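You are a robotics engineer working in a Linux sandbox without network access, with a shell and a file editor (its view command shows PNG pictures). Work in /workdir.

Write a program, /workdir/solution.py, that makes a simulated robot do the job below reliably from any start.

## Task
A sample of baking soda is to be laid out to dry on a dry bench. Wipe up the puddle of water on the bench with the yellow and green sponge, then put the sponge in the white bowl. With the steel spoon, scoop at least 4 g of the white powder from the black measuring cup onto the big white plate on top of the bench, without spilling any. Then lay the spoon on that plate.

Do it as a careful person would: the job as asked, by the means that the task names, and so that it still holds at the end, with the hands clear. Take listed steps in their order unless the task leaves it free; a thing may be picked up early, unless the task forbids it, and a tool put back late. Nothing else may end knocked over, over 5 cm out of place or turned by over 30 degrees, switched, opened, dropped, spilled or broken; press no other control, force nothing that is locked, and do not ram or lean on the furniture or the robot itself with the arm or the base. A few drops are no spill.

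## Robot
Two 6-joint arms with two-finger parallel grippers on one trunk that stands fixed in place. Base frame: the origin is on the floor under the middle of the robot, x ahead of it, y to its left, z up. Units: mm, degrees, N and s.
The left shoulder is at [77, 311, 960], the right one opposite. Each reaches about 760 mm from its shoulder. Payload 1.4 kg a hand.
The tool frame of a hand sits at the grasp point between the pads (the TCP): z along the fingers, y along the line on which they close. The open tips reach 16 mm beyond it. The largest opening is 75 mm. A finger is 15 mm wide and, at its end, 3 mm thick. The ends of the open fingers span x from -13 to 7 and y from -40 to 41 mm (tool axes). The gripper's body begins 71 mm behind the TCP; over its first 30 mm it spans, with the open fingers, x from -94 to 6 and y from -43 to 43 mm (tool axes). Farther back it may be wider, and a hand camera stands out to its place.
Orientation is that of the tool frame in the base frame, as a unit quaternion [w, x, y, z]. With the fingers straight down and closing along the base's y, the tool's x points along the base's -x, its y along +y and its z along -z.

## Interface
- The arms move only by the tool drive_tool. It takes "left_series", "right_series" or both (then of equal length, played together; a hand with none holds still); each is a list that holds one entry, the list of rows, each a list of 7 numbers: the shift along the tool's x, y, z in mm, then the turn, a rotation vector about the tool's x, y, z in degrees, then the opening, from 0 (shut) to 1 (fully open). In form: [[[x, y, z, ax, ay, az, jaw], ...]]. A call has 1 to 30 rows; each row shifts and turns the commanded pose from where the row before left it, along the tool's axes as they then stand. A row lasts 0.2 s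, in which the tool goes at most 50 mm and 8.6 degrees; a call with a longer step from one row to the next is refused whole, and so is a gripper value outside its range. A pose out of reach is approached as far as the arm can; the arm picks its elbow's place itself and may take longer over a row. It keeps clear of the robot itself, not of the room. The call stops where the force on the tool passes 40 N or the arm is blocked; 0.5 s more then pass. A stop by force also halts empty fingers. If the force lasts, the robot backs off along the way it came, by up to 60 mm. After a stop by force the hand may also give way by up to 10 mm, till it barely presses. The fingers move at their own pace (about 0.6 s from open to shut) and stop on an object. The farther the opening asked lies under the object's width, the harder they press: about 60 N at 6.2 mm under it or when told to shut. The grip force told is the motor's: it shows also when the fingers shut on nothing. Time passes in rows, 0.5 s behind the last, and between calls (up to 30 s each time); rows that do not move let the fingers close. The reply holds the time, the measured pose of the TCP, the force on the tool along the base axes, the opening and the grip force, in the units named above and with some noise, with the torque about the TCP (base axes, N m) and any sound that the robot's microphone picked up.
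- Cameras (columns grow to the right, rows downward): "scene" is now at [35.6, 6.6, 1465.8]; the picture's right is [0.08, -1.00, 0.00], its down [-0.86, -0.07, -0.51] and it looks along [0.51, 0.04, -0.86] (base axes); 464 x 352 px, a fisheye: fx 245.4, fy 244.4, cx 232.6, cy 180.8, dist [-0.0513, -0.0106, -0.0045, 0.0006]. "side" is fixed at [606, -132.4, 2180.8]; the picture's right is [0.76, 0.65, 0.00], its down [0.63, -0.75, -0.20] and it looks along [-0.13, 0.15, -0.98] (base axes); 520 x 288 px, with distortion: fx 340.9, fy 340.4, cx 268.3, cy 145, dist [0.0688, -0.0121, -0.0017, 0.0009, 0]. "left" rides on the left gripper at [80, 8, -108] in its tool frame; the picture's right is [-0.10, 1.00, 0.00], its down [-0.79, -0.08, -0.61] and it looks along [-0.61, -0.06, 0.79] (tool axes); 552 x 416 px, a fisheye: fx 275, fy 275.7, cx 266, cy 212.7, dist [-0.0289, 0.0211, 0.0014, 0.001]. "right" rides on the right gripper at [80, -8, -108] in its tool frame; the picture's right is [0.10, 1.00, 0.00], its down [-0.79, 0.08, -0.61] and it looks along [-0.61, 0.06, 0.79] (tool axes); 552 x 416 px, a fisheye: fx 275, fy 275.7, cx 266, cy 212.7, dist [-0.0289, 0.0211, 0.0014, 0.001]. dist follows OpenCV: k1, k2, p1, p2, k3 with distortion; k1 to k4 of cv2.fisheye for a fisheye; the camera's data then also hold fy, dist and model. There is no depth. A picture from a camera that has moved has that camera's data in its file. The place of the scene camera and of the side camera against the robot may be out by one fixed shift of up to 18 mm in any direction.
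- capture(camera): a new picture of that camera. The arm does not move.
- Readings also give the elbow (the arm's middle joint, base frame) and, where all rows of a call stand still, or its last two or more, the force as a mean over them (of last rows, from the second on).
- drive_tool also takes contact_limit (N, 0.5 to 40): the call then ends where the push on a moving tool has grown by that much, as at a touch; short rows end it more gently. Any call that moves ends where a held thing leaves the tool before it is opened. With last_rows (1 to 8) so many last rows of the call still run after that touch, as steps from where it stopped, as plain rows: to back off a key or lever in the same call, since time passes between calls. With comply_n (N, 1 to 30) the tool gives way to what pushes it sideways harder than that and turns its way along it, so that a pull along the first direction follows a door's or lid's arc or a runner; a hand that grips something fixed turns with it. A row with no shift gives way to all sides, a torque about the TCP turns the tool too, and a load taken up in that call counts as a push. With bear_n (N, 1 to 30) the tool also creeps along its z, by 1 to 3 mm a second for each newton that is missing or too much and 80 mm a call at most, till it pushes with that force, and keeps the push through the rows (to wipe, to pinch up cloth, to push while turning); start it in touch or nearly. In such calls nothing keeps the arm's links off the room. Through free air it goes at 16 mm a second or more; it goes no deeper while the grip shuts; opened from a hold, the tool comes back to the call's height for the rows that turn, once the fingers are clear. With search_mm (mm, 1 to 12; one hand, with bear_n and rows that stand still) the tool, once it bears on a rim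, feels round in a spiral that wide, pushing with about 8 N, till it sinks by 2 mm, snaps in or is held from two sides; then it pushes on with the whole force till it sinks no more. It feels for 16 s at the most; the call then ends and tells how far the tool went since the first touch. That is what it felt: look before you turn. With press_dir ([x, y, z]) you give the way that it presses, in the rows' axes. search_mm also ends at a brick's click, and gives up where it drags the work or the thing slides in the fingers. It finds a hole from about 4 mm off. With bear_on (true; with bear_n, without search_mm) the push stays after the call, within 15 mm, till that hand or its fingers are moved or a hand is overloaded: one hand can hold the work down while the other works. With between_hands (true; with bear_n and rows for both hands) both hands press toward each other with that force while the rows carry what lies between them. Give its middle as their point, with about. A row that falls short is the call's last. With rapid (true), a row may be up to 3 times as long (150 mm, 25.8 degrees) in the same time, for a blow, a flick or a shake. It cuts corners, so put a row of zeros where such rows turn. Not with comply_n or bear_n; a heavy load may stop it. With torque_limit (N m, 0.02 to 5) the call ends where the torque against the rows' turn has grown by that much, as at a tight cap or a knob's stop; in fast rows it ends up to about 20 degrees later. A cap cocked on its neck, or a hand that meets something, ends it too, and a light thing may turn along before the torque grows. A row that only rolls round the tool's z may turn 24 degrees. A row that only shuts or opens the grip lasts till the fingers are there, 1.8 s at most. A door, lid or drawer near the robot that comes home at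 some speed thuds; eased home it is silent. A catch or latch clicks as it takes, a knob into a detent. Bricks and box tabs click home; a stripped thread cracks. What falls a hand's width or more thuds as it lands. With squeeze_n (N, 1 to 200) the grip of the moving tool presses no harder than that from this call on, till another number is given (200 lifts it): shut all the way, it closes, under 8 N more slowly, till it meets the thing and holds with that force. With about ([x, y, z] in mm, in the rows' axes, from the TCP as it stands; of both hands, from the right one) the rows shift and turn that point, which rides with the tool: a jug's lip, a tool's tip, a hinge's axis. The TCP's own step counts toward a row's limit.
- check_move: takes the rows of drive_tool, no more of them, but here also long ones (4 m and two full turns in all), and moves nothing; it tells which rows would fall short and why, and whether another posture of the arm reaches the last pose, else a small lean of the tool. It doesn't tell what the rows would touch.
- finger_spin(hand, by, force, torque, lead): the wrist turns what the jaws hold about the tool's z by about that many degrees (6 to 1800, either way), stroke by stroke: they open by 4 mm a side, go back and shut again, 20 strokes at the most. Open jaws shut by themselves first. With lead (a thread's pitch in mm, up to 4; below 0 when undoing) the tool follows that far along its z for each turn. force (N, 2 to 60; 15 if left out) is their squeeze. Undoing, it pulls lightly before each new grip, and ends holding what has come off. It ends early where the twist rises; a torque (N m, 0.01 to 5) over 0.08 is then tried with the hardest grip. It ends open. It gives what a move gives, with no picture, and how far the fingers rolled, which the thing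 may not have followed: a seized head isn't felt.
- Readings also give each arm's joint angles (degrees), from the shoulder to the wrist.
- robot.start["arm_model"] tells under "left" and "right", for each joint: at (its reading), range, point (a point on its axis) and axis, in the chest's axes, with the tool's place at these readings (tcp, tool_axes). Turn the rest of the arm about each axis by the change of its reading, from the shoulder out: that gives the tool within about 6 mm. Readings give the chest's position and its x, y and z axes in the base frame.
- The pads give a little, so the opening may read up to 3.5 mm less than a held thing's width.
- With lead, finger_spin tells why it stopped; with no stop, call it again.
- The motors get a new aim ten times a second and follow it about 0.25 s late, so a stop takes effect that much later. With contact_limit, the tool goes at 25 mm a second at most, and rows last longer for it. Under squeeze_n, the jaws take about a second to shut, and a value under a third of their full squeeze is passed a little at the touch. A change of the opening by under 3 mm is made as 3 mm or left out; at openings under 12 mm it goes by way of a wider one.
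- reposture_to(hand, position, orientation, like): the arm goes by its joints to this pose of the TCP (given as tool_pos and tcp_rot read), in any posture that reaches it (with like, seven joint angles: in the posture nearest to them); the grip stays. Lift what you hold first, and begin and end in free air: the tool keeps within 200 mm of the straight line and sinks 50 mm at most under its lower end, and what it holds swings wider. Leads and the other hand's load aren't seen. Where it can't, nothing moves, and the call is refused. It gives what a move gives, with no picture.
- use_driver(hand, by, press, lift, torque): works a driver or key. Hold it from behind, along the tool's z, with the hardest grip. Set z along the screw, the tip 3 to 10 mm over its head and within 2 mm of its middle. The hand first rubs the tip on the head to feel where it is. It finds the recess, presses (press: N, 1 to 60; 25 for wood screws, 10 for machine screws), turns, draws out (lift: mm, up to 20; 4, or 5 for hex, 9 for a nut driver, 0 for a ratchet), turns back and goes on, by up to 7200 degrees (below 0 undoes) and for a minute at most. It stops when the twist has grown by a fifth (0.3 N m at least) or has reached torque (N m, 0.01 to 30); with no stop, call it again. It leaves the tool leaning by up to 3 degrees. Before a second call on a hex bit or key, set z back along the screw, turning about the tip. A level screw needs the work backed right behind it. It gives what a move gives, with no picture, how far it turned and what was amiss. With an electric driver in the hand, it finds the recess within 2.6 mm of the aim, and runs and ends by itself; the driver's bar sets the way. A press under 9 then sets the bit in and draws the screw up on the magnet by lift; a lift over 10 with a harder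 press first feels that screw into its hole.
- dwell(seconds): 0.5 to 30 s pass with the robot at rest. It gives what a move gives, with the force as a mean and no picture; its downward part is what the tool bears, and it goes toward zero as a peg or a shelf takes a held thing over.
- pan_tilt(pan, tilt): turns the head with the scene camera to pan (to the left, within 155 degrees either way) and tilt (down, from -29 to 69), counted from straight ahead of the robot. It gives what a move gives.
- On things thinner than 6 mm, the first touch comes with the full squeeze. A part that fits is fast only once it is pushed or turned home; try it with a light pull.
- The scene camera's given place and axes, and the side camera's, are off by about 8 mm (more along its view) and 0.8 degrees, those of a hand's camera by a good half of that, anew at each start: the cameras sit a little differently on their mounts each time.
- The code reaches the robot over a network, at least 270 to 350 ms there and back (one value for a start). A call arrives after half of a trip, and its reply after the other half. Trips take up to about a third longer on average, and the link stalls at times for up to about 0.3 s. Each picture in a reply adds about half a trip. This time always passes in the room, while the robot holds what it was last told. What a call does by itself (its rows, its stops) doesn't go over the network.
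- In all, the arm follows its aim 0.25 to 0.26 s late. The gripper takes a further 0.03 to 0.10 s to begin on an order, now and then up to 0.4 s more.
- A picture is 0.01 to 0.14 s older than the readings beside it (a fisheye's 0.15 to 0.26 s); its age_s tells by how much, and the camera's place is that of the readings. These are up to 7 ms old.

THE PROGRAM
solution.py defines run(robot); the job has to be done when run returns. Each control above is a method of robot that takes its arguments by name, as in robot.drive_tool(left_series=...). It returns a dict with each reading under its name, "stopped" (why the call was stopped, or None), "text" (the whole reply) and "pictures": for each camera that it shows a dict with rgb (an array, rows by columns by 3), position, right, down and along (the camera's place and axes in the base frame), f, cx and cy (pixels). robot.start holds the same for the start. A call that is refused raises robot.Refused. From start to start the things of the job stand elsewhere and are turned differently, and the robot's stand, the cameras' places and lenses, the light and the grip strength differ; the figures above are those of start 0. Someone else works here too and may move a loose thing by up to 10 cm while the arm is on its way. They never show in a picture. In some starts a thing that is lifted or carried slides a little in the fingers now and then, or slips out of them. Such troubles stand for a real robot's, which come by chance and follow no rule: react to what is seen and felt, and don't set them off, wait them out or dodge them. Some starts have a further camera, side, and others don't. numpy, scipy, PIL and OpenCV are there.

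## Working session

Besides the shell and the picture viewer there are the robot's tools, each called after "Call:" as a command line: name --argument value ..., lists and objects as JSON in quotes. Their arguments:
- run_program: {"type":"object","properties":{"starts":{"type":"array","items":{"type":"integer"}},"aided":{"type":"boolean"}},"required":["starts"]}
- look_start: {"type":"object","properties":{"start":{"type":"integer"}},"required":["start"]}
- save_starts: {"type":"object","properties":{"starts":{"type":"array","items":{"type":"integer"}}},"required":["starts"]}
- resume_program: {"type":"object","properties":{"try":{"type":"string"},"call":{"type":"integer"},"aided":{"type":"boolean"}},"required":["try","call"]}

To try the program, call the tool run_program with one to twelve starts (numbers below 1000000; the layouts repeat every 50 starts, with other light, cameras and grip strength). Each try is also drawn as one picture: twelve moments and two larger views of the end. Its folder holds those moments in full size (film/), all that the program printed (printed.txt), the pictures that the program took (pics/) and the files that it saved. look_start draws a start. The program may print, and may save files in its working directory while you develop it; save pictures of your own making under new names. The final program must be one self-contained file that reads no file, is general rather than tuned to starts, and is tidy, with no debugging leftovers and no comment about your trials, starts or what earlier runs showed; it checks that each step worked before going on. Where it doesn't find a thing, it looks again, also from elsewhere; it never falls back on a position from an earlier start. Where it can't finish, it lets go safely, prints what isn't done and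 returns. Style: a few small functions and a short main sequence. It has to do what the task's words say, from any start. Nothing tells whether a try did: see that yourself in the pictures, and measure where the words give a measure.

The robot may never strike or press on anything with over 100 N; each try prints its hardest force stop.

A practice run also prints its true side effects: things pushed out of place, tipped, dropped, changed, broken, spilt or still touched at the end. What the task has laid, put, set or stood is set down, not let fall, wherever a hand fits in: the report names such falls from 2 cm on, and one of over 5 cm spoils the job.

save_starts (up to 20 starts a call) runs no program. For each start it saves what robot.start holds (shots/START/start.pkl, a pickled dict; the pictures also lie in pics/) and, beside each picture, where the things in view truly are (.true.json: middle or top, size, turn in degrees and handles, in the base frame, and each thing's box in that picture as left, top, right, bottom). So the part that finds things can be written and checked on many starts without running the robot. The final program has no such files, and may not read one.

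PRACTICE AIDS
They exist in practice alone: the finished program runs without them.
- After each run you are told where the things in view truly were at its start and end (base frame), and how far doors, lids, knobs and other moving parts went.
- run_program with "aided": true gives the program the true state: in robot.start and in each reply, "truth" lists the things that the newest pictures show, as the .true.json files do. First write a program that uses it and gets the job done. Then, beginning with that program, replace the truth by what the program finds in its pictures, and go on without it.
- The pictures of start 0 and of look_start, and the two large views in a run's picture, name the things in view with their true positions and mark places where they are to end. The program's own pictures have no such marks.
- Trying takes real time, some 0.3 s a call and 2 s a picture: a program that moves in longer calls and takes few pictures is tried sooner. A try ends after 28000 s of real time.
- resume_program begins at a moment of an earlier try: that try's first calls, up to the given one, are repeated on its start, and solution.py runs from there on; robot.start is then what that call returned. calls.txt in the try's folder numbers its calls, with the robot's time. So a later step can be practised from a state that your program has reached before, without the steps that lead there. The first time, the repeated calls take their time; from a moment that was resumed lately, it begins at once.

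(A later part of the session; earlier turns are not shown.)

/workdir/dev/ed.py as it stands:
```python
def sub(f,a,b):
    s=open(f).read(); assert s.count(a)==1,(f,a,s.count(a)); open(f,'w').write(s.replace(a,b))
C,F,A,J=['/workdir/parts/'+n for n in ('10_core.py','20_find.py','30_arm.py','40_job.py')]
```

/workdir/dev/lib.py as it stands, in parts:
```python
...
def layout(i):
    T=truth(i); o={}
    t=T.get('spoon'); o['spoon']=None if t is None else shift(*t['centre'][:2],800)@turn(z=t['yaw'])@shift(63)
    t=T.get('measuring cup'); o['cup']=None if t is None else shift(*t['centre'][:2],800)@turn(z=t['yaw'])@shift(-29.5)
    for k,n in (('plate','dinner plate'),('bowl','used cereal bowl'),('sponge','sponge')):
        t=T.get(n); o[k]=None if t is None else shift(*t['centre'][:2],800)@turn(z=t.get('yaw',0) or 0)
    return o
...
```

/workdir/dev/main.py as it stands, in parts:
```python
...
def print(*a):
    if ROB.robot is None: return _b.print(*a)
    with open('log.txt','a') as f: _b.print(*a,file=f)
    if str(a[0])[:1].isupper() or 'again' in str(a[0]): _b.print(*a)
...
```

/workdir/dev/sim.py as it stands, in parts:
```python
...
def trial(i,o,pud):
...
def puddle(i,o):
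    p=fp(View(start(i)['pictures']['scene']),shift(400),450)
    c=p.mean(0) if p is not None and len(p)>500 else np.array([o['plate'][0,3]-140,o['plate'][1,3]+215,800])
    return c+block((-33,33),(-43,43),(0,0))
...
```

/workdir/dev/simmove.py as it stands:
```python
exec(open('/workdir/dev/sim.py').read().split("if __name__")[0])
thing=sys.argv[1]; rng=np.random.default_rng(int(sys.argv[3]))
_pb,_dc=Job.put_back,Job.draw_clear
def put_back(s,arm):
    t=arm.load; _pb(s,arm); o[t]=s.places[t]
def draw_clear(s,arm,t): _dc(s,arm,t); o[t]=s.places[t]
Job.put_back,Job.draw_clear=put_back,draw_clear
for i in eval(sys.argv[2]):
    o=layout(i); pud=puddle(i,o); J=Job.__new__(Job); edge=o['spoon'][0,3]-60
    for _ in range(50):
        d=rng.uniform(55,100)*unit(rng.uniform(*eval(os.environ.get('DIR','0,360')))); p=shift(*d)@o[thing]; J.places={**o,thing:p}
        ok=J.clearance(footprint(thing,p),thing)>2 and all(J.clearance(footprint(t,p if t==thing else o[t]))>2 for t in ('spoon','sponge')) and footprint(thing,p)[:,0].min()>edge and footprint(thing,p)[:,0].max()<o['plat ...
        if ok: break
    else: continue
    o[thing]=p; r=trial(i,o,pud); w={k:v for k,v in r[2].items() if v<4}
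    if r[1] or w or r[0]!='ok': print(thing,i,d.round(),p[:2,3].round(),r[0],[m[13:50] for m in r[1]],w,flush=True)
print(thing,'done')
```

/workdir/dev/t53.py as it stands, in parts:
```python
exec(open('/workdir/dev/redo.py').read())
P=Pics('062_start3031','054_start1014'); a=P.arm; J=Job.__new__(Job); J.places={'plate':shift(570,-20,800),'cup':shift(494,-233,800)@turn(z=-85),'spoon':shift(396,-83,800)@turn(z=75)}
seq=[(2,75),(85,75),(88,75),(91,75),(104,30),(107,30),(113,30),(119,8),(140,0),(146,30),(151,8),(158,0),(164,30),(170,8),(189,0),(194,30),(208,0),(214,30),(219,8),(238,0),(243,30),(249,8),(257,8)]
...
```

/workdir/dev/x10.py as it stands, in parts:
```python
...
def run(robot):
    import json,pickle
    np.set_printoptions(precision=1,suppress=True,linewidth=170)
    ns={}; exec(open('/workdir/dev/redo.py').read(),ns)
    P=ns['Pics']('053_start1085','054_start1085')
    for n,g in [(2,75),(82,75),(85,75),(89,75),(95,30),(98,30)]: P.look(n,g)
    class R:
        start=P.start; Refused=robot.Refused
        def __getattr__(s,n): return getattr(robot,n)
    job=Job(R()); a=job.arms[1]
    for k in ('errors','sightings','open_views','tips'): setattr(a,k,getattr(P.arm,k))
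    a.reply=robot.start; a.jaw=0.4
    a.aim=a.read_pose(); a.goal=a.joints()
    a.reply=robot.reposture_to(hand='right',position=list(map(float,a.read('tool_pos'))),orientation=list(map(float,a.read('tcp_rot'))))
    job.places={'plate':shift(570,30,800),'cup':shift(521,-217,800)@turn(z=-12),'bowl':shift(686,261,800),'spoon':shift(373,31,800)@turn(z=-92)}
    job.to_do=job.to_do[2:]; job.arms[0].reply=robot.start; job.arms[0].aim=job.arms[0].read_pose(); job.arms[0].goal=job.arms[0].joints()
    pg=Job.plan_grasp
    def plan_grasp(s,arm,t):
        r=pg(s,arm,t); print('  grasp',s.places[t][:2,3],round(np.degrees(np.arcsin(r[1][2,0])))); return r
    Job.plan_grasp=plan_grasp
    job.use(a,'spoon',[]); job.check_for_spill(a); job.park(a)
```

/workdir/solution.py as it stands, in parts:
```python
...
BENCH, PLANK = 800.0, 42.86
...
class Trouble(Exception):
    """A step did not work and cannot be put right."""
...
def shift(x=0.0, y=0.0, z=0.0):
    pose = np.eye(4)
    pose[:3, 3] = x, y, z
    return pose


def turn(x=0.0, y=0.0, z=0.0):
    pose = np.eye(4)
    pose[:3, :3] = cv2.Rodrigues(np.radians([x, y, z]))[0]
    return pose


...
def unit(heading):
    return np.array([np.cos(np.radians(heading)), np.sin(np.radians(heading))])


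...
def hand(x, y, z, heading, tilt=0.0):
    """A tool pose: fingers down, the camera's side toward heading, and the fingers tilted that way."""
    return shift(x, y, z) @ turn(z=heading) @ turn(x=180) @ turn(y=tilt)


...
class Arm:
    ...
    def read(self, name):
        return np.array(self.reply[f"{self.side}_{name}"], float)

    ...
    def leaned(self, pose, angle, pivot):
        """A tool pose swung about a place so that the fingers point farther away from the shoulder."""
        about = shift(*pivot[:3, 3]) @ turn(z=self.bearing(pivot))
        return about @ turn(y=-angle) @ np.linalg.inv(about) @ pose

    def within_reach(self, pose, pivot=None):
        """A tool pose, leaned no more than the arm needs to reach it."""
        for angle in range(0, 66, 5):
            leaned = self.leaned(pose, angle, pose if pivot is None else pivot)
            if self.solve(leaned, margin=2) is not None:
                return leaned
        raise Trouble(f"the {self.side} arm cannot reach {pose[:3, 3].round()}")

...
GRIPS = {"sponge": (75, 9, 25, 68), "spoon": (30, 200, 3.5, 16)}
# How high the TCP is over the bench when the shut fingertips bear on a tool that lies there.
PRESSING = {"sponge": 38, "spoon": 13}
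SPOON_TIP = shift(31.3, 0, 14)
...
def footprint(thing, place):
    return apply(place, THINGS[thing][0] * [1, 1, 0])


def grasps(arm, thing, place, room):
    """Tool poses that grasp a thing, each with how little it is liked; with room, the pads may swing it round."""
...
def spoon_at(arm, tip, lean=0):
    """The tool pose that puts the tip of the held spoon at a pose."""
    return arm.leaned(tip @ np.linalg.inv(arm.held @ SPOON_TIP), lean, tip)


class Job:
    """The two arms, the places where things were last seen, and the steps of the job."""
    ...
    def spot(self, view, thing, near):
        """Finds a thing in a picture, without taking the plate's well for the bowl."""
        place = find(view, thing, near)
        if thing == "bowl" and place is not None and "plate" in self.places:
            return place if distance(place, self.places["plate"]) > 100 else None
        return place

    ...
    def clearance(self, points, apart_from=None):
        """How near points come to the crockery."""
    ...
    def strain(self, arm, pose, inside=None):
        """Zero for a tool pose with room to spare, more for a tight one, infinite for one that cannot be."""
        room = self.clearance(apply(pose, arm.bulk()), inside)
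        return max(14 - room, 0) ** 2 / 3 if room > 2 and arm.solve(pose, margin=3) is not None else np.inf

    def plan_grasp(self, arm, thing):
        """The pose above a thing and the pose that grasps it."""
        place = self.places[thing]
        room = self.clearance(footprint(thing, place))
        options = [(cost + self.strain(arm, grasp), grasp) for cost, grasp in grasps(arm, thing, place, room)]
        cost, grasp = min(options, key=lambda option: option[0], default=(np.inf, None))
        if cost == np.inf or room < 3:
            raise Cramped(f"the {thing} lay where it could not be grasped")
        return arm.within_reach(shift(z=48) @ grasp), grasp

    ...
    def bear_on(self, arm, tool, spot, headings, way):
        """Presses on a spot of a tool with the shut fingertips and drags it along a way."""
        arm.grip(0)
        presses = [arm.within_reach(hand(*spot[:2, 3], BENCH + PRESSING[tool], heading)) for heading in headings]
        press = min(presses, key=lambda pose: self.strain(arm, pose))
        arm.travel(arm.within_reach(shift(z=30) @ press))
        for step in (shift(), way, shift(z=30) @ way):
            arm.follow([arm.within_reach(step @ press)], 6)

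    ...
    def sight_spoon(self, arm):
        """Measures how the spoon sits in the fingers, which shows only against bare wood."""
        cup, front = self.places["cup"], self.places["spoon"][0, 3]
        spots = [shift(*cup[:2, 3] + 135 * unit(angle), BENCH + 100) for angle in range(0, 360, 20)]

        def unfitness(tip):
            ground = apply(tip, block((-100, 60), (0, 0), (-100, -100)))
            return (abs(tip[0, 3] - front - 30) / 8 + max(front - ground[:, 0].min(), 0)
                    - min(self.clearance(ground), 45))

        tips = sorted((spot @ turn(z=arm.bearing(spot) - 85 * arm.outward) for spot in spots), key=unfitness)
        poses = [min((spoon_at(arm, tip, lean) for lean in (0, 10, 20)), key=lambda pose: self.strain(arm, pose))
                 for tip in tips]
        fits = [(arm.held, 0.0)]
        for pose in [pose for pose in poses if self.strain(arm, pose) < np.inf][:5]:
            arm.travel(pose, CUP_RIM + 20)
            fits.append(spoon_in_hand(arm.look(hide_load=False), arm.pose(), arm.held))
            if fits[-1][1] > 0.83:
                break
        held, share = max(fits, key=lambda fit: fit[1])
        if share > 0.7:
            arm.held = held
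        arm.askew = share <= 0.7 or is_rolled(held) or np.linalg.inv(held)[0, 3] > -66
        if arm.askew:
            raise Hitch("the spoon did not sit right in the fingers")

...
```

```bash
cd /workdir && cp solution.py dev/solution_062.py && cat > dev/e.py <<'E'
exec(open('/workdir/dev/ed.py').read())
sub(J,'''        presses = [arm.within_reach(hand(*spot[:2, 3], BENCH + PRESSING[tool], heading)) for heading in headings]
        press = min(presses, key=lambda pose: self.strain(arm, pose))
''','''        tips = shift(*spot[:2, 3], BENCH + PRESSING[tool])
        presses = [(lean / 2, arm.leaned(tips @ hand(0, 0, 16, heading), lean, tips))
                   for lean, heading in product(range(0, 49, 6), headings)]
        press = self.roomiest(arm, presses)
        if press is None:
            raise Trouble(f"the {tool} lies where the fingers cannot get at it")
''')
sub(J,'''# How high the TCP is over the bench when the shut fingertips bear on a tool that lies there.
PRESSING = {"sponge": 38, "spoon": 13}''','''# How high over the bench the shut fingertips are aimed, to bear on a tool that lies there.
PRESSING = {"sponge": 22, "spoon": -3}''')
sub(J,'''    def plan_grasp(self, arm, thing):''','''    def roomiest(self, arm, options):
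        """Of tool poses, each with how little it is liked, the one that suits best; None if none can be."""
        cost, pose = min(((cost + self.strain(arm, pose), pose) for cost, pose in options),
                         key=lambda option: option[0], default=(np.inf, None))
        return pose if cost < np.inf else None

    def plan_grasp(self, arm, thing):''')
sub(J,'''        options = [(cost + self.strain(arm, grasp), grasp) for cost, grasp in grasps(arm, thing, place, room)]
        cost, grasp = min(options, key=lambda option: option[0], default=(np.inf, None))
        if cost == np.inf or room < 3:
''','''        grasp = self.roomiest(arm, grasps(arm, thing, place, room))
        if grasp is None or room < 3:
''')
sub(J,'''        poses = [min((spoon_at(arm, tip, lean) for lean in (0, 10, 20)), key=lambda pose: self.strain(arm, pose))
                 for tip in tips]
        fits = [(arm.held, 0.0)]
        for pose in [pose for pose in poses if self.strain(arm, pose) < np.inf][:5]:
''','''        poses = [self.roomiest(arm, [(0, spoon_at(arm, tip, lean)) for lean in (0, 10, 20)]) for tip in tips]
        fits = [(arm.held, 0.0)]
        for pose in [pose for pose in poses if pose is not None][:5]:
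''')
E
python3 dev/e.py && awk 'length>120' parts/*.py
python3 - <<'E'
import re
caps=[int(l.split()[0]) for l in open('/workdir/runs/062_start3031/calls.txt') if 'capture' in l]
import glob,os
pics=sorted({os.path.basename(f)[:3] for f in glob.glob('/workdir/runs/062_start3031/pics/*.png')})[1:]
print(dict(zip(pics,caps)).get('189'),dict(zip(pics,caps)).get('194'),len(pics),len(caps))
s=open('/workdir/dev/x10.py').read()
s=s.replace("'053_start1085','054_start1085'","'062_start3031','054_start1014'").replace("[(2,75),(82,75),(85,75),(89,75),(95,30),(98,30)]","[(2,75),(88,75),(91,75),(104,30),(107,30),(113,30),(119,8),(140,0),(146,30),(151,8),(158,0),(164,30),(170,8),(189,0),(194,30)]")
s=re.sub(r"job.places=\{.*\}","job.places={'plate':shift(570,-20,800),'cup':shift(479,-232,800)@turn(z=-84),'bowl':shift(724,318,800),'spoon':shift(418,-219,800)@turn(z=95)}",s)
open('/workdir/dev/x11.py','w').write(s)
E
cat parts/[1-4]*.py dev/x11.py > solution.py && python3 -m py_compile solution.py
cat > dev/t54.py <<'E'
# tools laid right against the crockery: is there always a clear press, and does the whole job follow?
exec(open('/workdir/dev/simmove.py').read().split("for i in eval")[0])
for i in eval(sys.argv[2]):
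    o=layout(i); pud=puddle(i,o); J=Job.__new__(Job); J.places=dict(o); edge=o['spoon'][0,3]-60
    for _ in range(600):
        d=rng.uniform(20,130)*unit(rng.uniform(0,360)); p=shift(*d)@o[thing]@turn(z=rng.uniform(-20,20)); f=footprint(thing,p)
        if 0<J.clearance(f)<4 and f[:,0].min()>edge and f[:,0].max()<o['plate'][0,3]+150 and (thing=='sponge' or J.clearance(f,'cup')>4): break
    else: continue
    o[thing]=p; r=trial(i,o,pud); w={k:v for k,v in r[2].items() if v<4 and k!='tiproll'}
    print(thing,i,r[0],[m[:8]+m[20:44] for m in r[1]],w,flush=True)
E
(OMP_NUM_THREADS=1 OPENBLAS_NUM_THREADS=1 WERR=2 nohup python3 dev/t54.py spoon "range(50)" 3 > out/sm3.txt 2>&1 &); (OMP_NUM_THREADS=1 OPENBLAS_NUM_THREADS=1 WERR=2 nohup python3 dev/t54.py sponge "range(0,50,2)" 3 > out/sm4.txt 2>&1 &)
```

```text
153 158 41 41
```

```bash
cd /workdir && ls && wc -l parts/*.py solution.py && cat dev/x11.py && tail -60 out/sm3.txt; echo ------; tail -60 out/sm4.txt; ps aux | grep python | head
```

```text
__pycache__
dev
out
parts
pics
runs
shots
solution.py
start0
   214 parts/10_core.py
   211 parts/20_find.py
   224 parts/30_arm.py
   458 parts/40_job.py
  1131 solution.py
  2238 total


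# ---- practice experiment: how the grip on the spoon depends on its height
def run(robot):
    import json,pickle
    np.set_printoptions(precision=1,suppress=True,linewidth=170)
    ns={}; exec(open('/workdir/dev/redo.py').read(),ns)
    P=ns['Pics']('062_start3031','054_start1014')
    for n,g in [(2,75),(88,75),(91,75),(104,30),(107,30),(113,30),(119,8),(140,0),(146,30),(151,8),(158,0),(164,30),(170,8),(189,0),(194,30)]: P.look(n,g)
    class R:
        start=P.start; Refused=robot.Refused
        def __getattr__(s,n): return getattr(robot,n)
    job=Job(R()); a=job.arms[1]
    for k in ('errors','sightings','open_views','tips'): setattr(a,k,getattr(P.arm,k))
    a.reply=robot.start; a.jaw=0.4
    a.aim=a.read_pose(); a.goal=a.joints()
    a.reply=robot.reposture_to(hand='right',position=list(map(float,a.read('tool_pos'))),orientation=list(map(float,a.read('tcp_rot'))))
    job.places={'plate':shift(570,-20,800),'cup':shift(479,-232,800)@turn(z=-84),'bowl':shift(724,318,800),'spoon':shift(418,-219,800)@turn(z=95)}
    job.to_do=job.to_do[2:]; job.arms[0].reply=robot.start; job.arms[0].aim=job.arms[0].read_pose(); job.arms[0].goal=job.arms[0].joints()
    pg=Job.plan_grasp
    def plan_grasp(s,arm,t):
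        r=pg(s,arm,t); print('  grasp',s.places[t][:2,3],round(np.degrees(np.arcsin(r[1][2,0])))); return r
    Job.plan_grasp=plan_grasp
    job.use(a,'spoon',[]); job.check_for_spill(a); job.park(a)
spoon 1 ok ['Trying a spoon lay where it coul'] {}
spoon 3 ok ['Trying a spoon lay where it coul'] {}
spoon 4 ok ['Trying a spoon lay where it coul'] {}
spoon 5 ok ['Trying a spoon lay where it coul'] {}
spoon 7 ok ['Trying a spoon lay where it coul'] {}
spoon 10 ok [] {'handle pick_up': -2, 'handle sight_spoon': -1}
spoon 11 ok ['Trying a spoon lay where it coul'] {}
spoon 15 ok [] {'handle pick_up': -2, 'handle sight_spoon': -2}
spoon 17 ok [] {'held pick_up': 0}
spoon 19 ok ['Trying a spoon lay where it coul'] {}
spoon 20 ok ['Trying a spoon lay where it coul'] {}
spoon 23 ok ['Trying a spoon lay where it coul'] {}
spoon 25 ok ['Trying a spoon lay where it coul'] {}
spoon 26 ok ['Trying a spoon lay where it coul'] {}
spoon 29 ok ['Trying a spoon lay where it coul'] {}
spoon 30 ok ['Trying a spoon lay where it coul'] {}
spoon 31 ok [] {'held pick_up': 0}
spoon 32 ok ['Trying a spoon lay where it coul'] {}
spoon 33 ok ['Trying a spoon lay where it coul'] {}
------
sponge 0 ok ['Trying a sponge lay where it cou'] {}
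sponge 2 ok ['Trying a sponge lay where it cou'] {}
sponge 4 ok ['Trying a sponge lay where it cou'] {}
sponge 6 ok [] {'held pick_up': 1, 'held wipel': 1}
sponge 8 ok ['Trying a sponge lay where it cou'] {}
sponge 10 ok ['Trying a sponge lay where it cou'] {}
sponge 14 ok ['Trying a sponge lay where it cou'] {}
sponge 16 ok ['Trying a sponge lay where it cou'] {}
sponge 18 ok ['Trying a sponge lay where it cou'] {}
sponge 20 ok [] {'held pick_up': 0, 'held wipel': 0}
sponge 22 ok ['Trying a sponge lay where it cou'] {}
sponge 24 ok ['Trying a sponge lay where it cou'] {}
sponge 26 ok ['Trying a sponge lay where it cou'] {}
sponge 28 ok ['Trying a sponge lay where it cou'] {}
sponge 30 ok [] {'held pick_up': 0, 'held wipel': 0}
sponge 32 ok ['Trying a sponge lay where it cou'] {}
sponge 34 ok ['Trying a sponge lay where it cou'] {}
sponge 36 ok [] {'held pick_up': 0, 'held wipel': 1}
sponge 38 ok ['Trying a sponge lay where it cou'] {}
agent    15261  0.0  0.0   4320  2648 ?        S    13:45   0:00 grep python
```

```bash
cd /workdir && cat parts/40_job.py
```

```text
# ---------------------------------------------------------------- the job

# The room that things take up, as upright cylinders: place along the thing's x, radius and top.
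CYLINDERS = {"plate": [(0, PLATE_RADIUS, PLATE_RIM)], "bowl": [(0, BOWL_RADIUS, BOWL_RIM)],
             "cup": [(0, CUP_RADIUS, CUP_RIM), (52, 12, CUP_RIM), (70, 12, CUP_RIM), (86, 12, CUP_RIM)]}
# How each tool is gripped: opening on the way down, squeeze in N, and the least and most it then measures.
GRIPS = {"sponge": (75, 9, 25, 68), "spoon": (30, 200, 3.5, 16)}
# How high over the bench the shut fingertips are aimed, to bear on a tool that lies there.
PRESSING = {"sponge": 22, "spoon": -3}
SPOON_TIP = shift(31.3, 0, 14)
# Ways of the spoon's tip: beside a thing's middle (away from the robot), ahead of it, above the bench; its pitch.
SCOOPING = np.array([(0, 55, 100, 0), (0, 12, 74, 30), (0, 8, 52, 48), (0, 3, 30, 59), (0, 5, 12, 57), (0, 15, 8, 49),
                     (0, 26, 8, 43), (0, 29, 17, 35), (0, 30, 32, 25), (0, 29, 46, 17), (0, 28, 60, 10),
                     (0, 26, 78, 2), (0, 24, 112, -6)])
TIPPING = np.array([(-20, 10, 112, -6), (-5, 0, 64, 10), (8, 0, 40, 27), (15, 0, 28, 44), (15, 0, 25, 58),
                    (15, 0, 24, 71), (15, 0, 24, 83)])
BESIDE_HEAP = [(-95, 60, 100, 0)]
LAYING = [(-42, 66, 80, 9), (-42, 66, 16, 9)]
LEAST_GRAMS = 4.0


def footprint(thing, place):
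    return apply(place, THINGS[thing][0] * [1, 1, 0])


def grasps(arm, thing, place, room):
    """Tool poses that grasp a thing, each with how little it is liked; with room, the pads may swing it round."""
    if thing == "sponge":
        for lean, tilt, flip in product((0, 7, 14, 21, 28), (-28, -14, 0, 14), (0, 180)):
            yield 2 * lean + tilt / 2, arm.leaned(place @ hand(0, 0, 26, flip, tilt), lean, place @ shift(z=26))
    else:
        for tilt, twist in product((30, 20, 10, 0, -10, -25), range(-25, 26, 5)):
            if abs(twist) < room / 2:
                yield abs(twist) * 3 + abs(tilt - 26), place @ hand(-80, 0, 17 + tilt / 15, twist, tilt)


def is_rolled(held):
    """Whether the spoon's handle sits crooked between the pads."""
    return abs(np.degrees(np.arcsin(held[1, 2]))) > 8


def sponge_at(arm, place):
    """The tool pose that holds the sponge flat on a place, with the camera toward that place's x."""
    return place @ hand(0, 0, 26, 0, np.degrees(np.arcsin(arm.held[0, 2])))


def spoon_at(arm, tip, lean=0):
    """The tool pose that puts the tip of the held spoon at a pose."""
    return arm.leaned(tip @ np.linalg.inv(arm.held @ SPOON_TIP), lean, tip)


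class Job:
    """The two arms, the places where things were last seen, and the steps of the job."""

    def __init__(self, robot):
        self.robot, self.places = robot, {}
        self.puddle, self.scoops = None, 0
        self.arms = [Arm(robot, "left"), Arm(robot, "right")]
        self.to_do = [self.wipe_up_the_puddle, self.put_the_sponge_in_the_bowl,
                      self.spoon_powder_onto_the_plate, self.lay_the_spoon_on_the_plate]

    # ------------------------------------------------------------ looking

    def park(self, arm):
        arm.travel(arm.within_reach(hand(420 if arm.load else 250, 1.42 * arm.points[0, 1], BENCH + 200, 180)))

    def look_round(self, pan=0.0):
        """A picture from the head, with the hands out of its way."""
        for arm in self.arms:
            if arm.load != "spoon":
                self.park(arm)
        self.robot.pan_tilt(pan=pan, tilt=55)
        return View(self.robot.capture(camera="scene")["pictures"]["scene"])

    def survey(self, things, pan=0.0):
        """Notes roughly where the head's camera sees things."""
        view = self.look_round(pan)
        for thing in things:
            if thing == "puddle":
                wet = find_puddle(view, shift(400), 450)
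                score, pose = (0, None) if wet is None else (1, shift(*wet.mean(0)))
            else:
                score, pose = search(view, thing, (350, 0), 480)
            if score > 0.15:
                self.places[thing] = pose

    def leads(self, arm, thing):
        """Places to look for a thing: where it was, where the head sees it now, then all over the bench."""
        for pan in (None, 0, 25 * arm.outward):
            if pan is not None:
                self.survey([thing], float(pan))
            place = self.places.pop(thing, None)
            if place is not None and distance(place, shift(*arm.points[0])) < 760:
                yield place
        for y, x in product(arm.points[0, 1] * np.array([0.9, 0.3, 1.4, -0.2]), (340, 520)):
            yield shift(x, y, BENCH)

    def spot(self, view, thing, near):
        """Finds a thing in a picture, without taking the plate's well for the bowl."""
        place = find(view, thing, near)
        if thing == "bowl" and place is not None and "plate" in self.places:
            return place if distance(place, self.places["plate"]) > 100 else None
        return place

    def look(self, arm):
        """A picture from a hand; crockery that it shows to have been moved is noted at its new place."""
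        view = arm.look()
        for thing in [thing for thing in CYLINDERS if thing in self.places]:
            if distance(self.places[thing], view.pose) < 330:
                place = self.spot(view, thing, self.places[thing])
                if place is not None and distance(place, self.places[thing]) > 20:
                    self.places[thing] = place
        return view

    def look_at(self, arm, place, away=130):
        """A picture from above a place, past the fingers and what they hold."""
        place = shift(*place[:2, 3], BENCH + 20) @ turn(z=arm.bearing(place))
        if arm.load == "spoon":
            above = spoon_at(arm, place @ turn(z=-95 * arm.outward) @ shift(30, 0, 90))
        else:
            above = place @ hand(*((-15, 180 * arm.outward) if arm.load else (0, 0)), away, 180)
        arm.travel(arm.raised(arm.within_reach(above, place)), speed=14 if arm.load == "spoon" else 34)
        return self.look(arm)

    def look_for_water(self, arm, place, away):
        """A picture of the wood round a place: the hand's or, if that is burnt out, the head's."""
        def glare(view):
            return view.sample(grid(place[:2, 3], 60, BENCH, 4.0), view.tones["burnt"]).mean()

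        close = self.look_at(arm, place, away)
        if glare(close) < 0.1:
            return close
        wide = self.look_round()
        plate = find(wide, "plate", self.places["plate"])
        if plate is not None:  # the plate shows how far the two cameras disagree
            wide.pose = shift(*(self.places["plate"] - plate)[:3, 3]) @ wide.pose
        return min(close, wide, key=glare)

    def locate(self, arm, thing):
        """Finds a thing with an arm's own camera, so that the arm's errors cancel out."""
        for place in self.leads(arm, thing):
            for _ in range(3):
                before = place
                if thing == "puddle":
                    self.puddle = find_puddle(self.look_for_water(arm, place, 140), place, 200)
                    place = None if self.puddle is None else shift(*self.puddle.mean(0))
                else:
                    place = self.spot(self.look_at(arm, place, 240 if thing == "plate" else 140), thing, place)
                if place is None:
                    break
                if distance(place, before) < 45:
                    self.places[thing] = place
                    return
        raise Trouble(f"the {thing} is nowhere to be seen")

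    def approach(self, arm, thing, plan, slack, **travel):
        """Goes to the first pose of a plan and looks; plans anew till the thing is where it was expected."""
        path = plan()
        for _ in range(6):
            arm.travel(path[0], **travel)
            before = self.places[thing]
            place = self.spot(self.look(arm), thing, before)
            if place is None:
                self.locate(arm, thing)
                arm.travel(plan()[0], **travel)
            else:
                self.places[thing] = place
            path = plan()
            if distance(self.places[thing], before) < slack:
                if abs(step_between(arm.pose(), path[0])[3:]).max() > 25:
                    arm.travel(path[0], **travel)
                return path
        raise Trouble(f"the {thing} does not stay in one place")

    # ------------------------------------------------------------ planning

    def clearance(self, points, apart_from=None):
        """How near points come to the crockery."""
        gaps = [np.inf]
        for thing in CYLINDERS.keys() & self.places.keys() - {apart_from}:
            for along, radius, top in CYLINDERS[thing]:
                across = np.linalg.norm(points[:, :2] - apply(self.places[thing], [along, 0, 0])[:2], axis=1)
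                gaps.append(np.hypot(np.maximum(across - radius, 0), np.maximum(points[:, 2] - top, 0)).min())
        return min(gaps)

    def strain(self, arm, pose, inside=None):
        """Zero for a tool pose with room to spare, more for a tight one, infinite for one that cannot be."""
        room = self.clearance(apply(pose, arm.bulk()), inside)
        return max(14 - room, 0) ** 2 / 3 if room > 2 and arm.solve(pose, margin=3) is not None else np.inf

    def roomiest(self, arm, options):
        """Of tool poses, each with how little it is liked, the one that suits best; None if none can be."""
        cost, pose = min(((cost + self.strain(arm, pose), pose) for cost, pose in options),
                         key=lambda option: option[0], default=(np.inf, None))
        return pose if cost < np.inf else None

    def plan_grasp(self, arm, thing):
        """The pose above a thing and the pose that grasps it."""
        place = self.places[thing]
        room = self.clearance(footprint(thing, place))
        grasp = self.roomiest(arm, grasps(arm, thing, place, room))
        if grasp is None or room < 3:
            raise Cramped(f"the {thing} lay where it could not be grasped")
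        return arm.within_reach(shift(z=48) @ grasp), grasp

    def plan_bowl(self, arm):
        bowl = self.places["bowl"]
        seat = shift(*bowl[:2, 3], BENCH + 27) @ turn(z=arm.bearing(bowl) + 180)
        goal = arm.within_reach(sponge_at(arm, seat), shift(z=15) @ seat)
        return arm.raised(goal, OVERHEAD + 5), goal

    def plan_spoon(self, arm, thing, way):
        """Tool poses that take the spoon's tip along a way over a round thing.

        The spoon's heading and lean are free: they are chosen for reach and room, and to change little."""
        place = shift(*self.places[thing][:3, 3]) @ turn(z=arm.bearing(self.places[thing]))
        options = np.array(list(product(range(52, 141, 7), range(0, 31, 5))))
        changes = ((options[:, None] - options) ** 2).sum(-1) / (5 if thing == "cup" else 40)
        costs, paths = abs(options[:, 0] - 85) / 10, [[]] * len(options)
        for aside, ahead, height, pitch in way:
            tip = shift(ahead, aside * arm.outward, height) @ turn(y=pitch)
            poses = [spoon_at(arm, place @ turn(z=-heading * arm.outward) @ tip, lean) for heading, lean in options]
            paths = [paths[before] + [pose] for before, pose in zip((costs + changes).argmin(1), poses)]
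            costs = (costs + changes).min(1) + options[:, 1] ** 2 / (10 if pitch < 15 else 40)
            costs += [self.strain(arm, pose, "plate" if thing == "plate" else None) for pose in poses]
        if costs.min() == np.inf:
            arm.askew = True
            raise Hitch(f"the spoon was held so that it could not be taken to the {thing}")
        return paths[costs.argmin()]

    # ------------------------------------------------------------ handling

    def bear_on(self, arm, tool, spot, headings, way):
        """Presses on a spot of a tool with the shut fingertips and drags it along a way."""
        arm.grip(0)
        tips = shift(*spot[:2, 3], BENCH + PRESSING[tool])
        presses = [(lean / 2, arm.leaned(tips @ hand(0, 0, 16, heading), lean, tips))
                   for lean, heading in product(range(0, 49, 6), headings)]
        press = self.roomiest(arm, presses)
        if press is None:
            raise Trouble(f"the {tool} lies where the fingers cannot get at it")
        arm.travel(arm.within_reach(shift(z=30) @ press))
        for step in (shift(), way, shift(z=30) @ way):
            arm.follow([arm.within_reach(step @ press)], 6)

    def draw_clear(self, arm, tool):
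        """Drags a tool away from the crockery and onto bare wood."""
        place = self.places[tool]
        view = self.look_at(arm, place)

        def worth(way):
            outline = footprint(tool, way @ place)
            return min(self.clearance(outline), 40) + 60 * view.sample(outline[None], view.wood * view.clear).mean()

        way = max((shift(*45 * unit(angle)) for angle in range(0, 360, 20)), key=worth)
        self.bear_on(arm, tool, place, arm.bearing(place) + np.array([180, 150, 210, 120, 240, 90, 270]), way)
        self.places[tool] = way @ place

    def level_spoon(self, arm):
        """A spoon that rests tipped to one side twists in the fingers: lets go of it and presses its flat end down."""
        held, share = spoon_in_hand(arm.look(hide_load=False), arm.pose(), arm.held)
        if share > 0.7 and is_rolled(held):
            end = arm.pose() @ arm.held @ shift(-138)
            headings = heading_of(end[:, 0]) + np.array([0, 180, 30, 210, -30, 150])
            self.let_go(arm, GRIPS["spoon"][0])
            self.bear_on(arm, "spoon", end, headings[unit(headings - arm.bearing(end))[0] < 0], shift())
            raise Hitch("the spoon lay tipped to one side")

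    def pick_up(self, arm, tool):
        opening, squeeze, least, most = GRIPS[tool]
        self.locate(arm, tool)
        arm.grip(opening)
        try:
            above, grasp = self.approach(arm, tool, lambda: self.plan_grasp(arm, tool), 6)
        except Cramped:
            self.draw_clear(arm, tool)
            raise
        arm.follow([arm.within_reach(shift(z=22) @ grasp), grasp], 12)
        width = arm.grip(0, squeeze)
        if not least < width < most:
            self.let_go(arm, opening)
            raise Hitch(f"the fingers missed the {tool}")
        grasp = np.linalg.inv(self.places[tool]) @ arm.pose()  # the pads have squared the tool up
        grasp = hand(grasp[0, 3], 0, grasp[2, 3], 180 * (grasp[0, 0] < 0), np.degrees(np.arcsin(grasp[2, 0])))
        arm.load, arm.load_width, arm.held, arm.askew = tool, width, np.linalg.inv(grasp), False
        if tool == "spoon":
            self.level_spoon(arm)
        arm.follow([above], 12)

    def let_go(self, arm, opening):
        arm.load = None
        arm.grip(opening)
        arm.follow([arm.within_reach(shift(z=65) @ arm.pose())], 15)

    def put_back(self, arm):
        """Lays the held tool where it was found or, given room, nearer the arm and farther from the bench's edge."""
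        found, grasp = self.places[arm.load], np.linalg.inv(arm.held)

        def worth(place):
            room = min(self.clearance(footprint(arm.load, place)), 35)
            return room - self.strain(arm, place @ grasp) + distance(place, found) / 15

        ways = product((0, 15), np.linspace(0, 0.6, 5) * (arm.points[0, 1] - found[1, 3]))
        self.places[arm.load] = max((shift(*way) @ found for way in ways), key=worth)
        pose = arm.within_reach(self.places[arm.load] @ grasp)
        arm.travel(arm.within_reach(shift(z=40) @ pose), speed=14)
        arm.follow([pose], 8)
        self.let_go(arm, GRIPS[arm.load][0])

    def sight_spoon(self, arm):
        """Measures how the spoon sits in the fingers, which shows only against bare wood."""
        cup, front = self.places["cup"], self.places["spoon"][0, 3]
        spots = [shift(*cup[:2, 3] + 135 * unit(angle), BENCH + 100) for angle in range(0, 360, 20)]

        def unfitness(tip):
            ground = apply(tip, block((-100, 60), (0, 0), (-100, -100)))
            return (abs(tip[0, 3] - front - 30) / 8 + max(front - ground[:, 0].min(), 0)
                    - min(self.clearance(ground), 45))

        tips = sorted((spot @ turn(z=arm.bearing(spot) - 85 * arm.outward) for spot in spots), key=unfitness)
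        poses = [self.roomiest(arm, [(0, spoon_at(arm, tip, lean)) for lean in (0, 10, 20)]) for tip in tips]
        fits = [(arm.held, 0.0)]
        for pose in [pose for pose in poses if pose is not None][:5]:
            arm.travel(pose, CUP_RIM + 20)
            fits.append(spoon_in_hand(arm.look(hide_load=False), arm.pose(), arm.held))
            if fits[-1][1] > 0.83:
                break
        held, share = max(fits, key=lambda fit: fit[1])
        if share > 0.7:
            arm.held = held
        arm.askew = share <= 0.7 or is_rolled(held) or np.linalg.inv(held)[0, 3] > -66
        if arm.askew:
            raise Hitch("the spoon did not sit right in the fingers")

    def is_dry(self, arm):
        points, wet = wetness(self.look_for_water(arm, self.places["puddle"], 110), self.places["puddle"], 130)
        wet = wet[np.all((points >= self.puddle.min(0) - 10) & (points <= self.puddle.max(0) + 10), -1)]
        return np.isnan(wet).mean() < 0.3 and np.mean(wet > 0.045) < 0.02

    def is_put_away(self, arm, tool):
        if tool == "sponge":
            return sponge_in_bowl(self.look_at(arm, self.places["bowl"]), self.places["bowl"])
        return spoon_on_plate(self.look_at(arm, self.places["plate"], 170), self.places["plate"])

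    # ------------------------------------------------------------ steps

    def wipe_up_the_puddle(self, arm):
        """Strokes along the planks, over the puddle and a little beyond, till the bench looks dry."""
        low, high = self.puddle.min(0), self.puddle.max(0)
        lanes = np.linspace(low[0] + 24, max(high[0] - 24, low[0] + 25), int((high[0] - low[0]) / 50) + 1)
        self.look_at(arm, self.places["puddle"], 110)
        for depth in (5, 6, 7, 8):
            path = []
            for number, x in enumerate([*lanes, *lanes[::-1]]):
                places = [shift(x, y, BENCH - depth) @ turn(z=180) for y in np.arange(low[1] - 25, high[1] + 35, 10)]
                places = [place for place in places if self.clearance(apply(place, BULKS["sponge"])) > 10]
                path += [sponge_at(arm, place) for place in (places if number % 2 else places[::-1])]
            if not path:
                break
            arm.travel(shift(z=25) @ path[0])
            arm.follow(path, 12)
            arm.follow([shift(z=30) @ path[-1]], 12)
            if self.is_dry(arm):
                return True
        return False

    def put_the_sponge_in_the_bowl(self, arm):
        arm.follow(self.approach(arm, "bowl", lambda: self.plan_bowl(arm), 10), 10)
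        self.let_go(arm, 70)

    def spoon_powder_onto_the_plate(self, arm):
        """Scoops and tips till the heap on the plate is well over the least amount."""
        for beside in (0, 28, -28, 0)[self.scoops:]:
            self.sight_spoon(arm)
            self.plan_spoon(arm, "plate", TIPPING + [0, beside, 0, 4])  # no scoop without a way to tip it out
            path = self.approach(arm, "cup", lambda: self.plan_spoon(arm, "cup", SCOOPING), 5, height=CUP_RIM + 20)
            arm.follow(path[1:], 8)
            path = self.approach(arm, "plate", lambda: self.plan_spoon(arm, "plate", TIPPING + [0, beside, 0, 0]), 20,
                                 height=CUP_RIM + 20, speed=12)
            arm.follow(path[1:], 10)
            self.scoops += 1
            arm.follow(path[-2::-1], 20)
            self.approach(arm, "plate", lambda: self.plan_spoon(arm, "plate", BESIDE_HEAP), 20, height=CUP_RIM + 20)
            grams = powder_grams(arm.view, self.places["plate"])
            print(f"About {grams:.0f} g of powder are on the plate.")
            if grams > 2 * LEAST_GRAMS:
                return True
        return False

    def lay_the_spoon_on_the_plate(self, arm):
        path = self.approach(arm, "plate", lambda: self.plan_spoon(arm, "plate", LAYING), 10, height=PLATE_RIM + 15)
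        arm.follow(path, 8)
        self.let_go(arm, 26)

    def choose_arms(self):
        """A first look round; gives the arm on the sponge's side of the bench, then the other."""
        for arm in self.arms:
            arm.look()
        self.survey([*THINGS, "puddle"])
        sides = {"sponge": 1, "bowl": 1, "puddle": 1, "plate": 0, "spoon": -1, "cup": -1}
        return self.arms[::1 if sum(sides[thing] * place[1, 3] for thing, place in self.places.items()) >= 0 else -1]

    def use(self, arm, tool, things):
        """Does the next two steps, working with a tool and putting it away; takes it up again if it is lost."""
        work, put_away = self.to_do[:2]
        used = False
        for _ in range(12):
            try:
                while things:
                    self.locate(arm, things[0])
                    things = things[1:]
                if arm.load and arm.askew:
                    self.put_back(arm)
                if not arm.load:
                    if used and self.is_put_away(arm, tool):
                        self.to_do.remove(put_away)
                        break
                    self.pick_up(arm, tool)
                if not used and work(arm):
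                    self.to_do.remove(work)
                used = True
                put_away(arm)
            except Hitch as hitch:
                print(f"Trying again, as {hitch}.")
        if work in self.to_do or put_away in self.to_do:
            raise Trouble(f"the work with the {tool} has not come out right")

    def check_for_spill(self, arm):
        cup, plate = self.places["cup"], self.places["plate"]
        if crumbs_on_bench(self.look_at(arm, shift(*(0.7 * cup + 0.3 * plate)[:3, 3]), 170), cup, plate):
            raise Trouble("some powder seems to have been spilt on the bench")

    def give_up(self):
        """Puts a held tool back where it was found and takes the hands away."""
        for arm in self.arms:
            with suppress(Trouble, self.robot.Refused):
                if arm.load:
                    self.put_back(arm)
                self.park(arm)


def run(robot):
    job = Job(robot)
    try:
        wiper, scooper = job.choose_arms()
        job.use(wiper, "sponge", ["plate", "bowl", "puddle"])
        job.park(wiper)
        job.use(scooper, "spoon", ["plate", "cup"])
        job.check_for_spill(scooper)
        job.park(scooper)
        print("The job is done.")
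    except (Trouble, robot.Refused) as trouble:
        print(f"Stopping, as {trouble}.")
        for step in job.to_do:
            print("Not done:", step.__name__.replace("_", " "))
        job.give_up()
```

Call:
resume_program --try "062_start3031" --call 158

```text
start 3031: the program ran to its end; ended at 655 s after 102 calls; force stops 0; side effects: none; picture: runs/063_start3031/film.png
truly, at the start (base frame, mm): sponge middle [531.0, 307.0, 816.0]; used cereal bowl middle [724.0, 318.0, 834.0], turned 149.0 degrees; spoon middle [380.0, -144.0, 809.0], turned 75.0 degrees; measuring cup middle [496.0, -262.0, 828.0], turned -85.0 degrees; dinner plate middle [570.0, -20.0, 812.0], turned -90.0 degrees; cutlery basket middle [496.0, 796.0, 833.0], turned 0.0 degrees
truly, at the end (base frame, mm): sponge middle [734.0, 318.0, 842.0]; used cereal bowl middle [724.0, 318.0, 834.0], turned 149.0 degrees; spoon middle [540.0, -56.0, 822.0], turned 101.0 degrees; measuring cup middle [497.0, -263.0, 828.0], turned -84.0 degrees; dinner plate middle [570.0, -20.0, 812.0], turned -90.0 degrees; used mug middle [450.0, -668.0, 847.0], turned -90.0 degrees; right bench drawer middle [540.0, -463.0, 674.0], slid to 0.0 (shut 0.0, open 420.0)
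truly, parts that move: right bench drawer slides from 0 (shut) to 420 (open) mm: 0 at the start, 0 to 0 on the way, 0 at the end; left bench drawer slides from 0 (shut) to 420 (open) mm: 0 at the start, 0 to 0 on the way, 0 at the end; spray bottle trigger turns from 0 (shut) to 20 (open) degrees: -0 at the start, -0 to -0 on the way, -0 at the end; kitchen scale tare button slides from 0 (shut) to 2 (open) mm: -0 at the start, -0 to -0 on the way, -0 at the end
Trying again, as the spoon lay where it could not be grasped.
  grasp [ 397.2 -206.6] 30
  grasp [ 397.4 -206.2] 30
Trying again, as the spoon lay tipped to one side.
  grasp [ 402.1 -202.9] 30
  grasp [ 401.7 -204.9] 20
About 14 g of powder are on the plate.
```

```bash
cd /workdir; grep -v " ok " out/sm3.txt | head; wc -l out/sm3.txt out/sm4.txt; grep -v " ok " out/sm4.txt | head; grep -i "draw\|bear" out/sm3.txt out/sm4.txt
```

```text
  28 out/sm3.txt
  24 out/sm4.txt
  52 total
```

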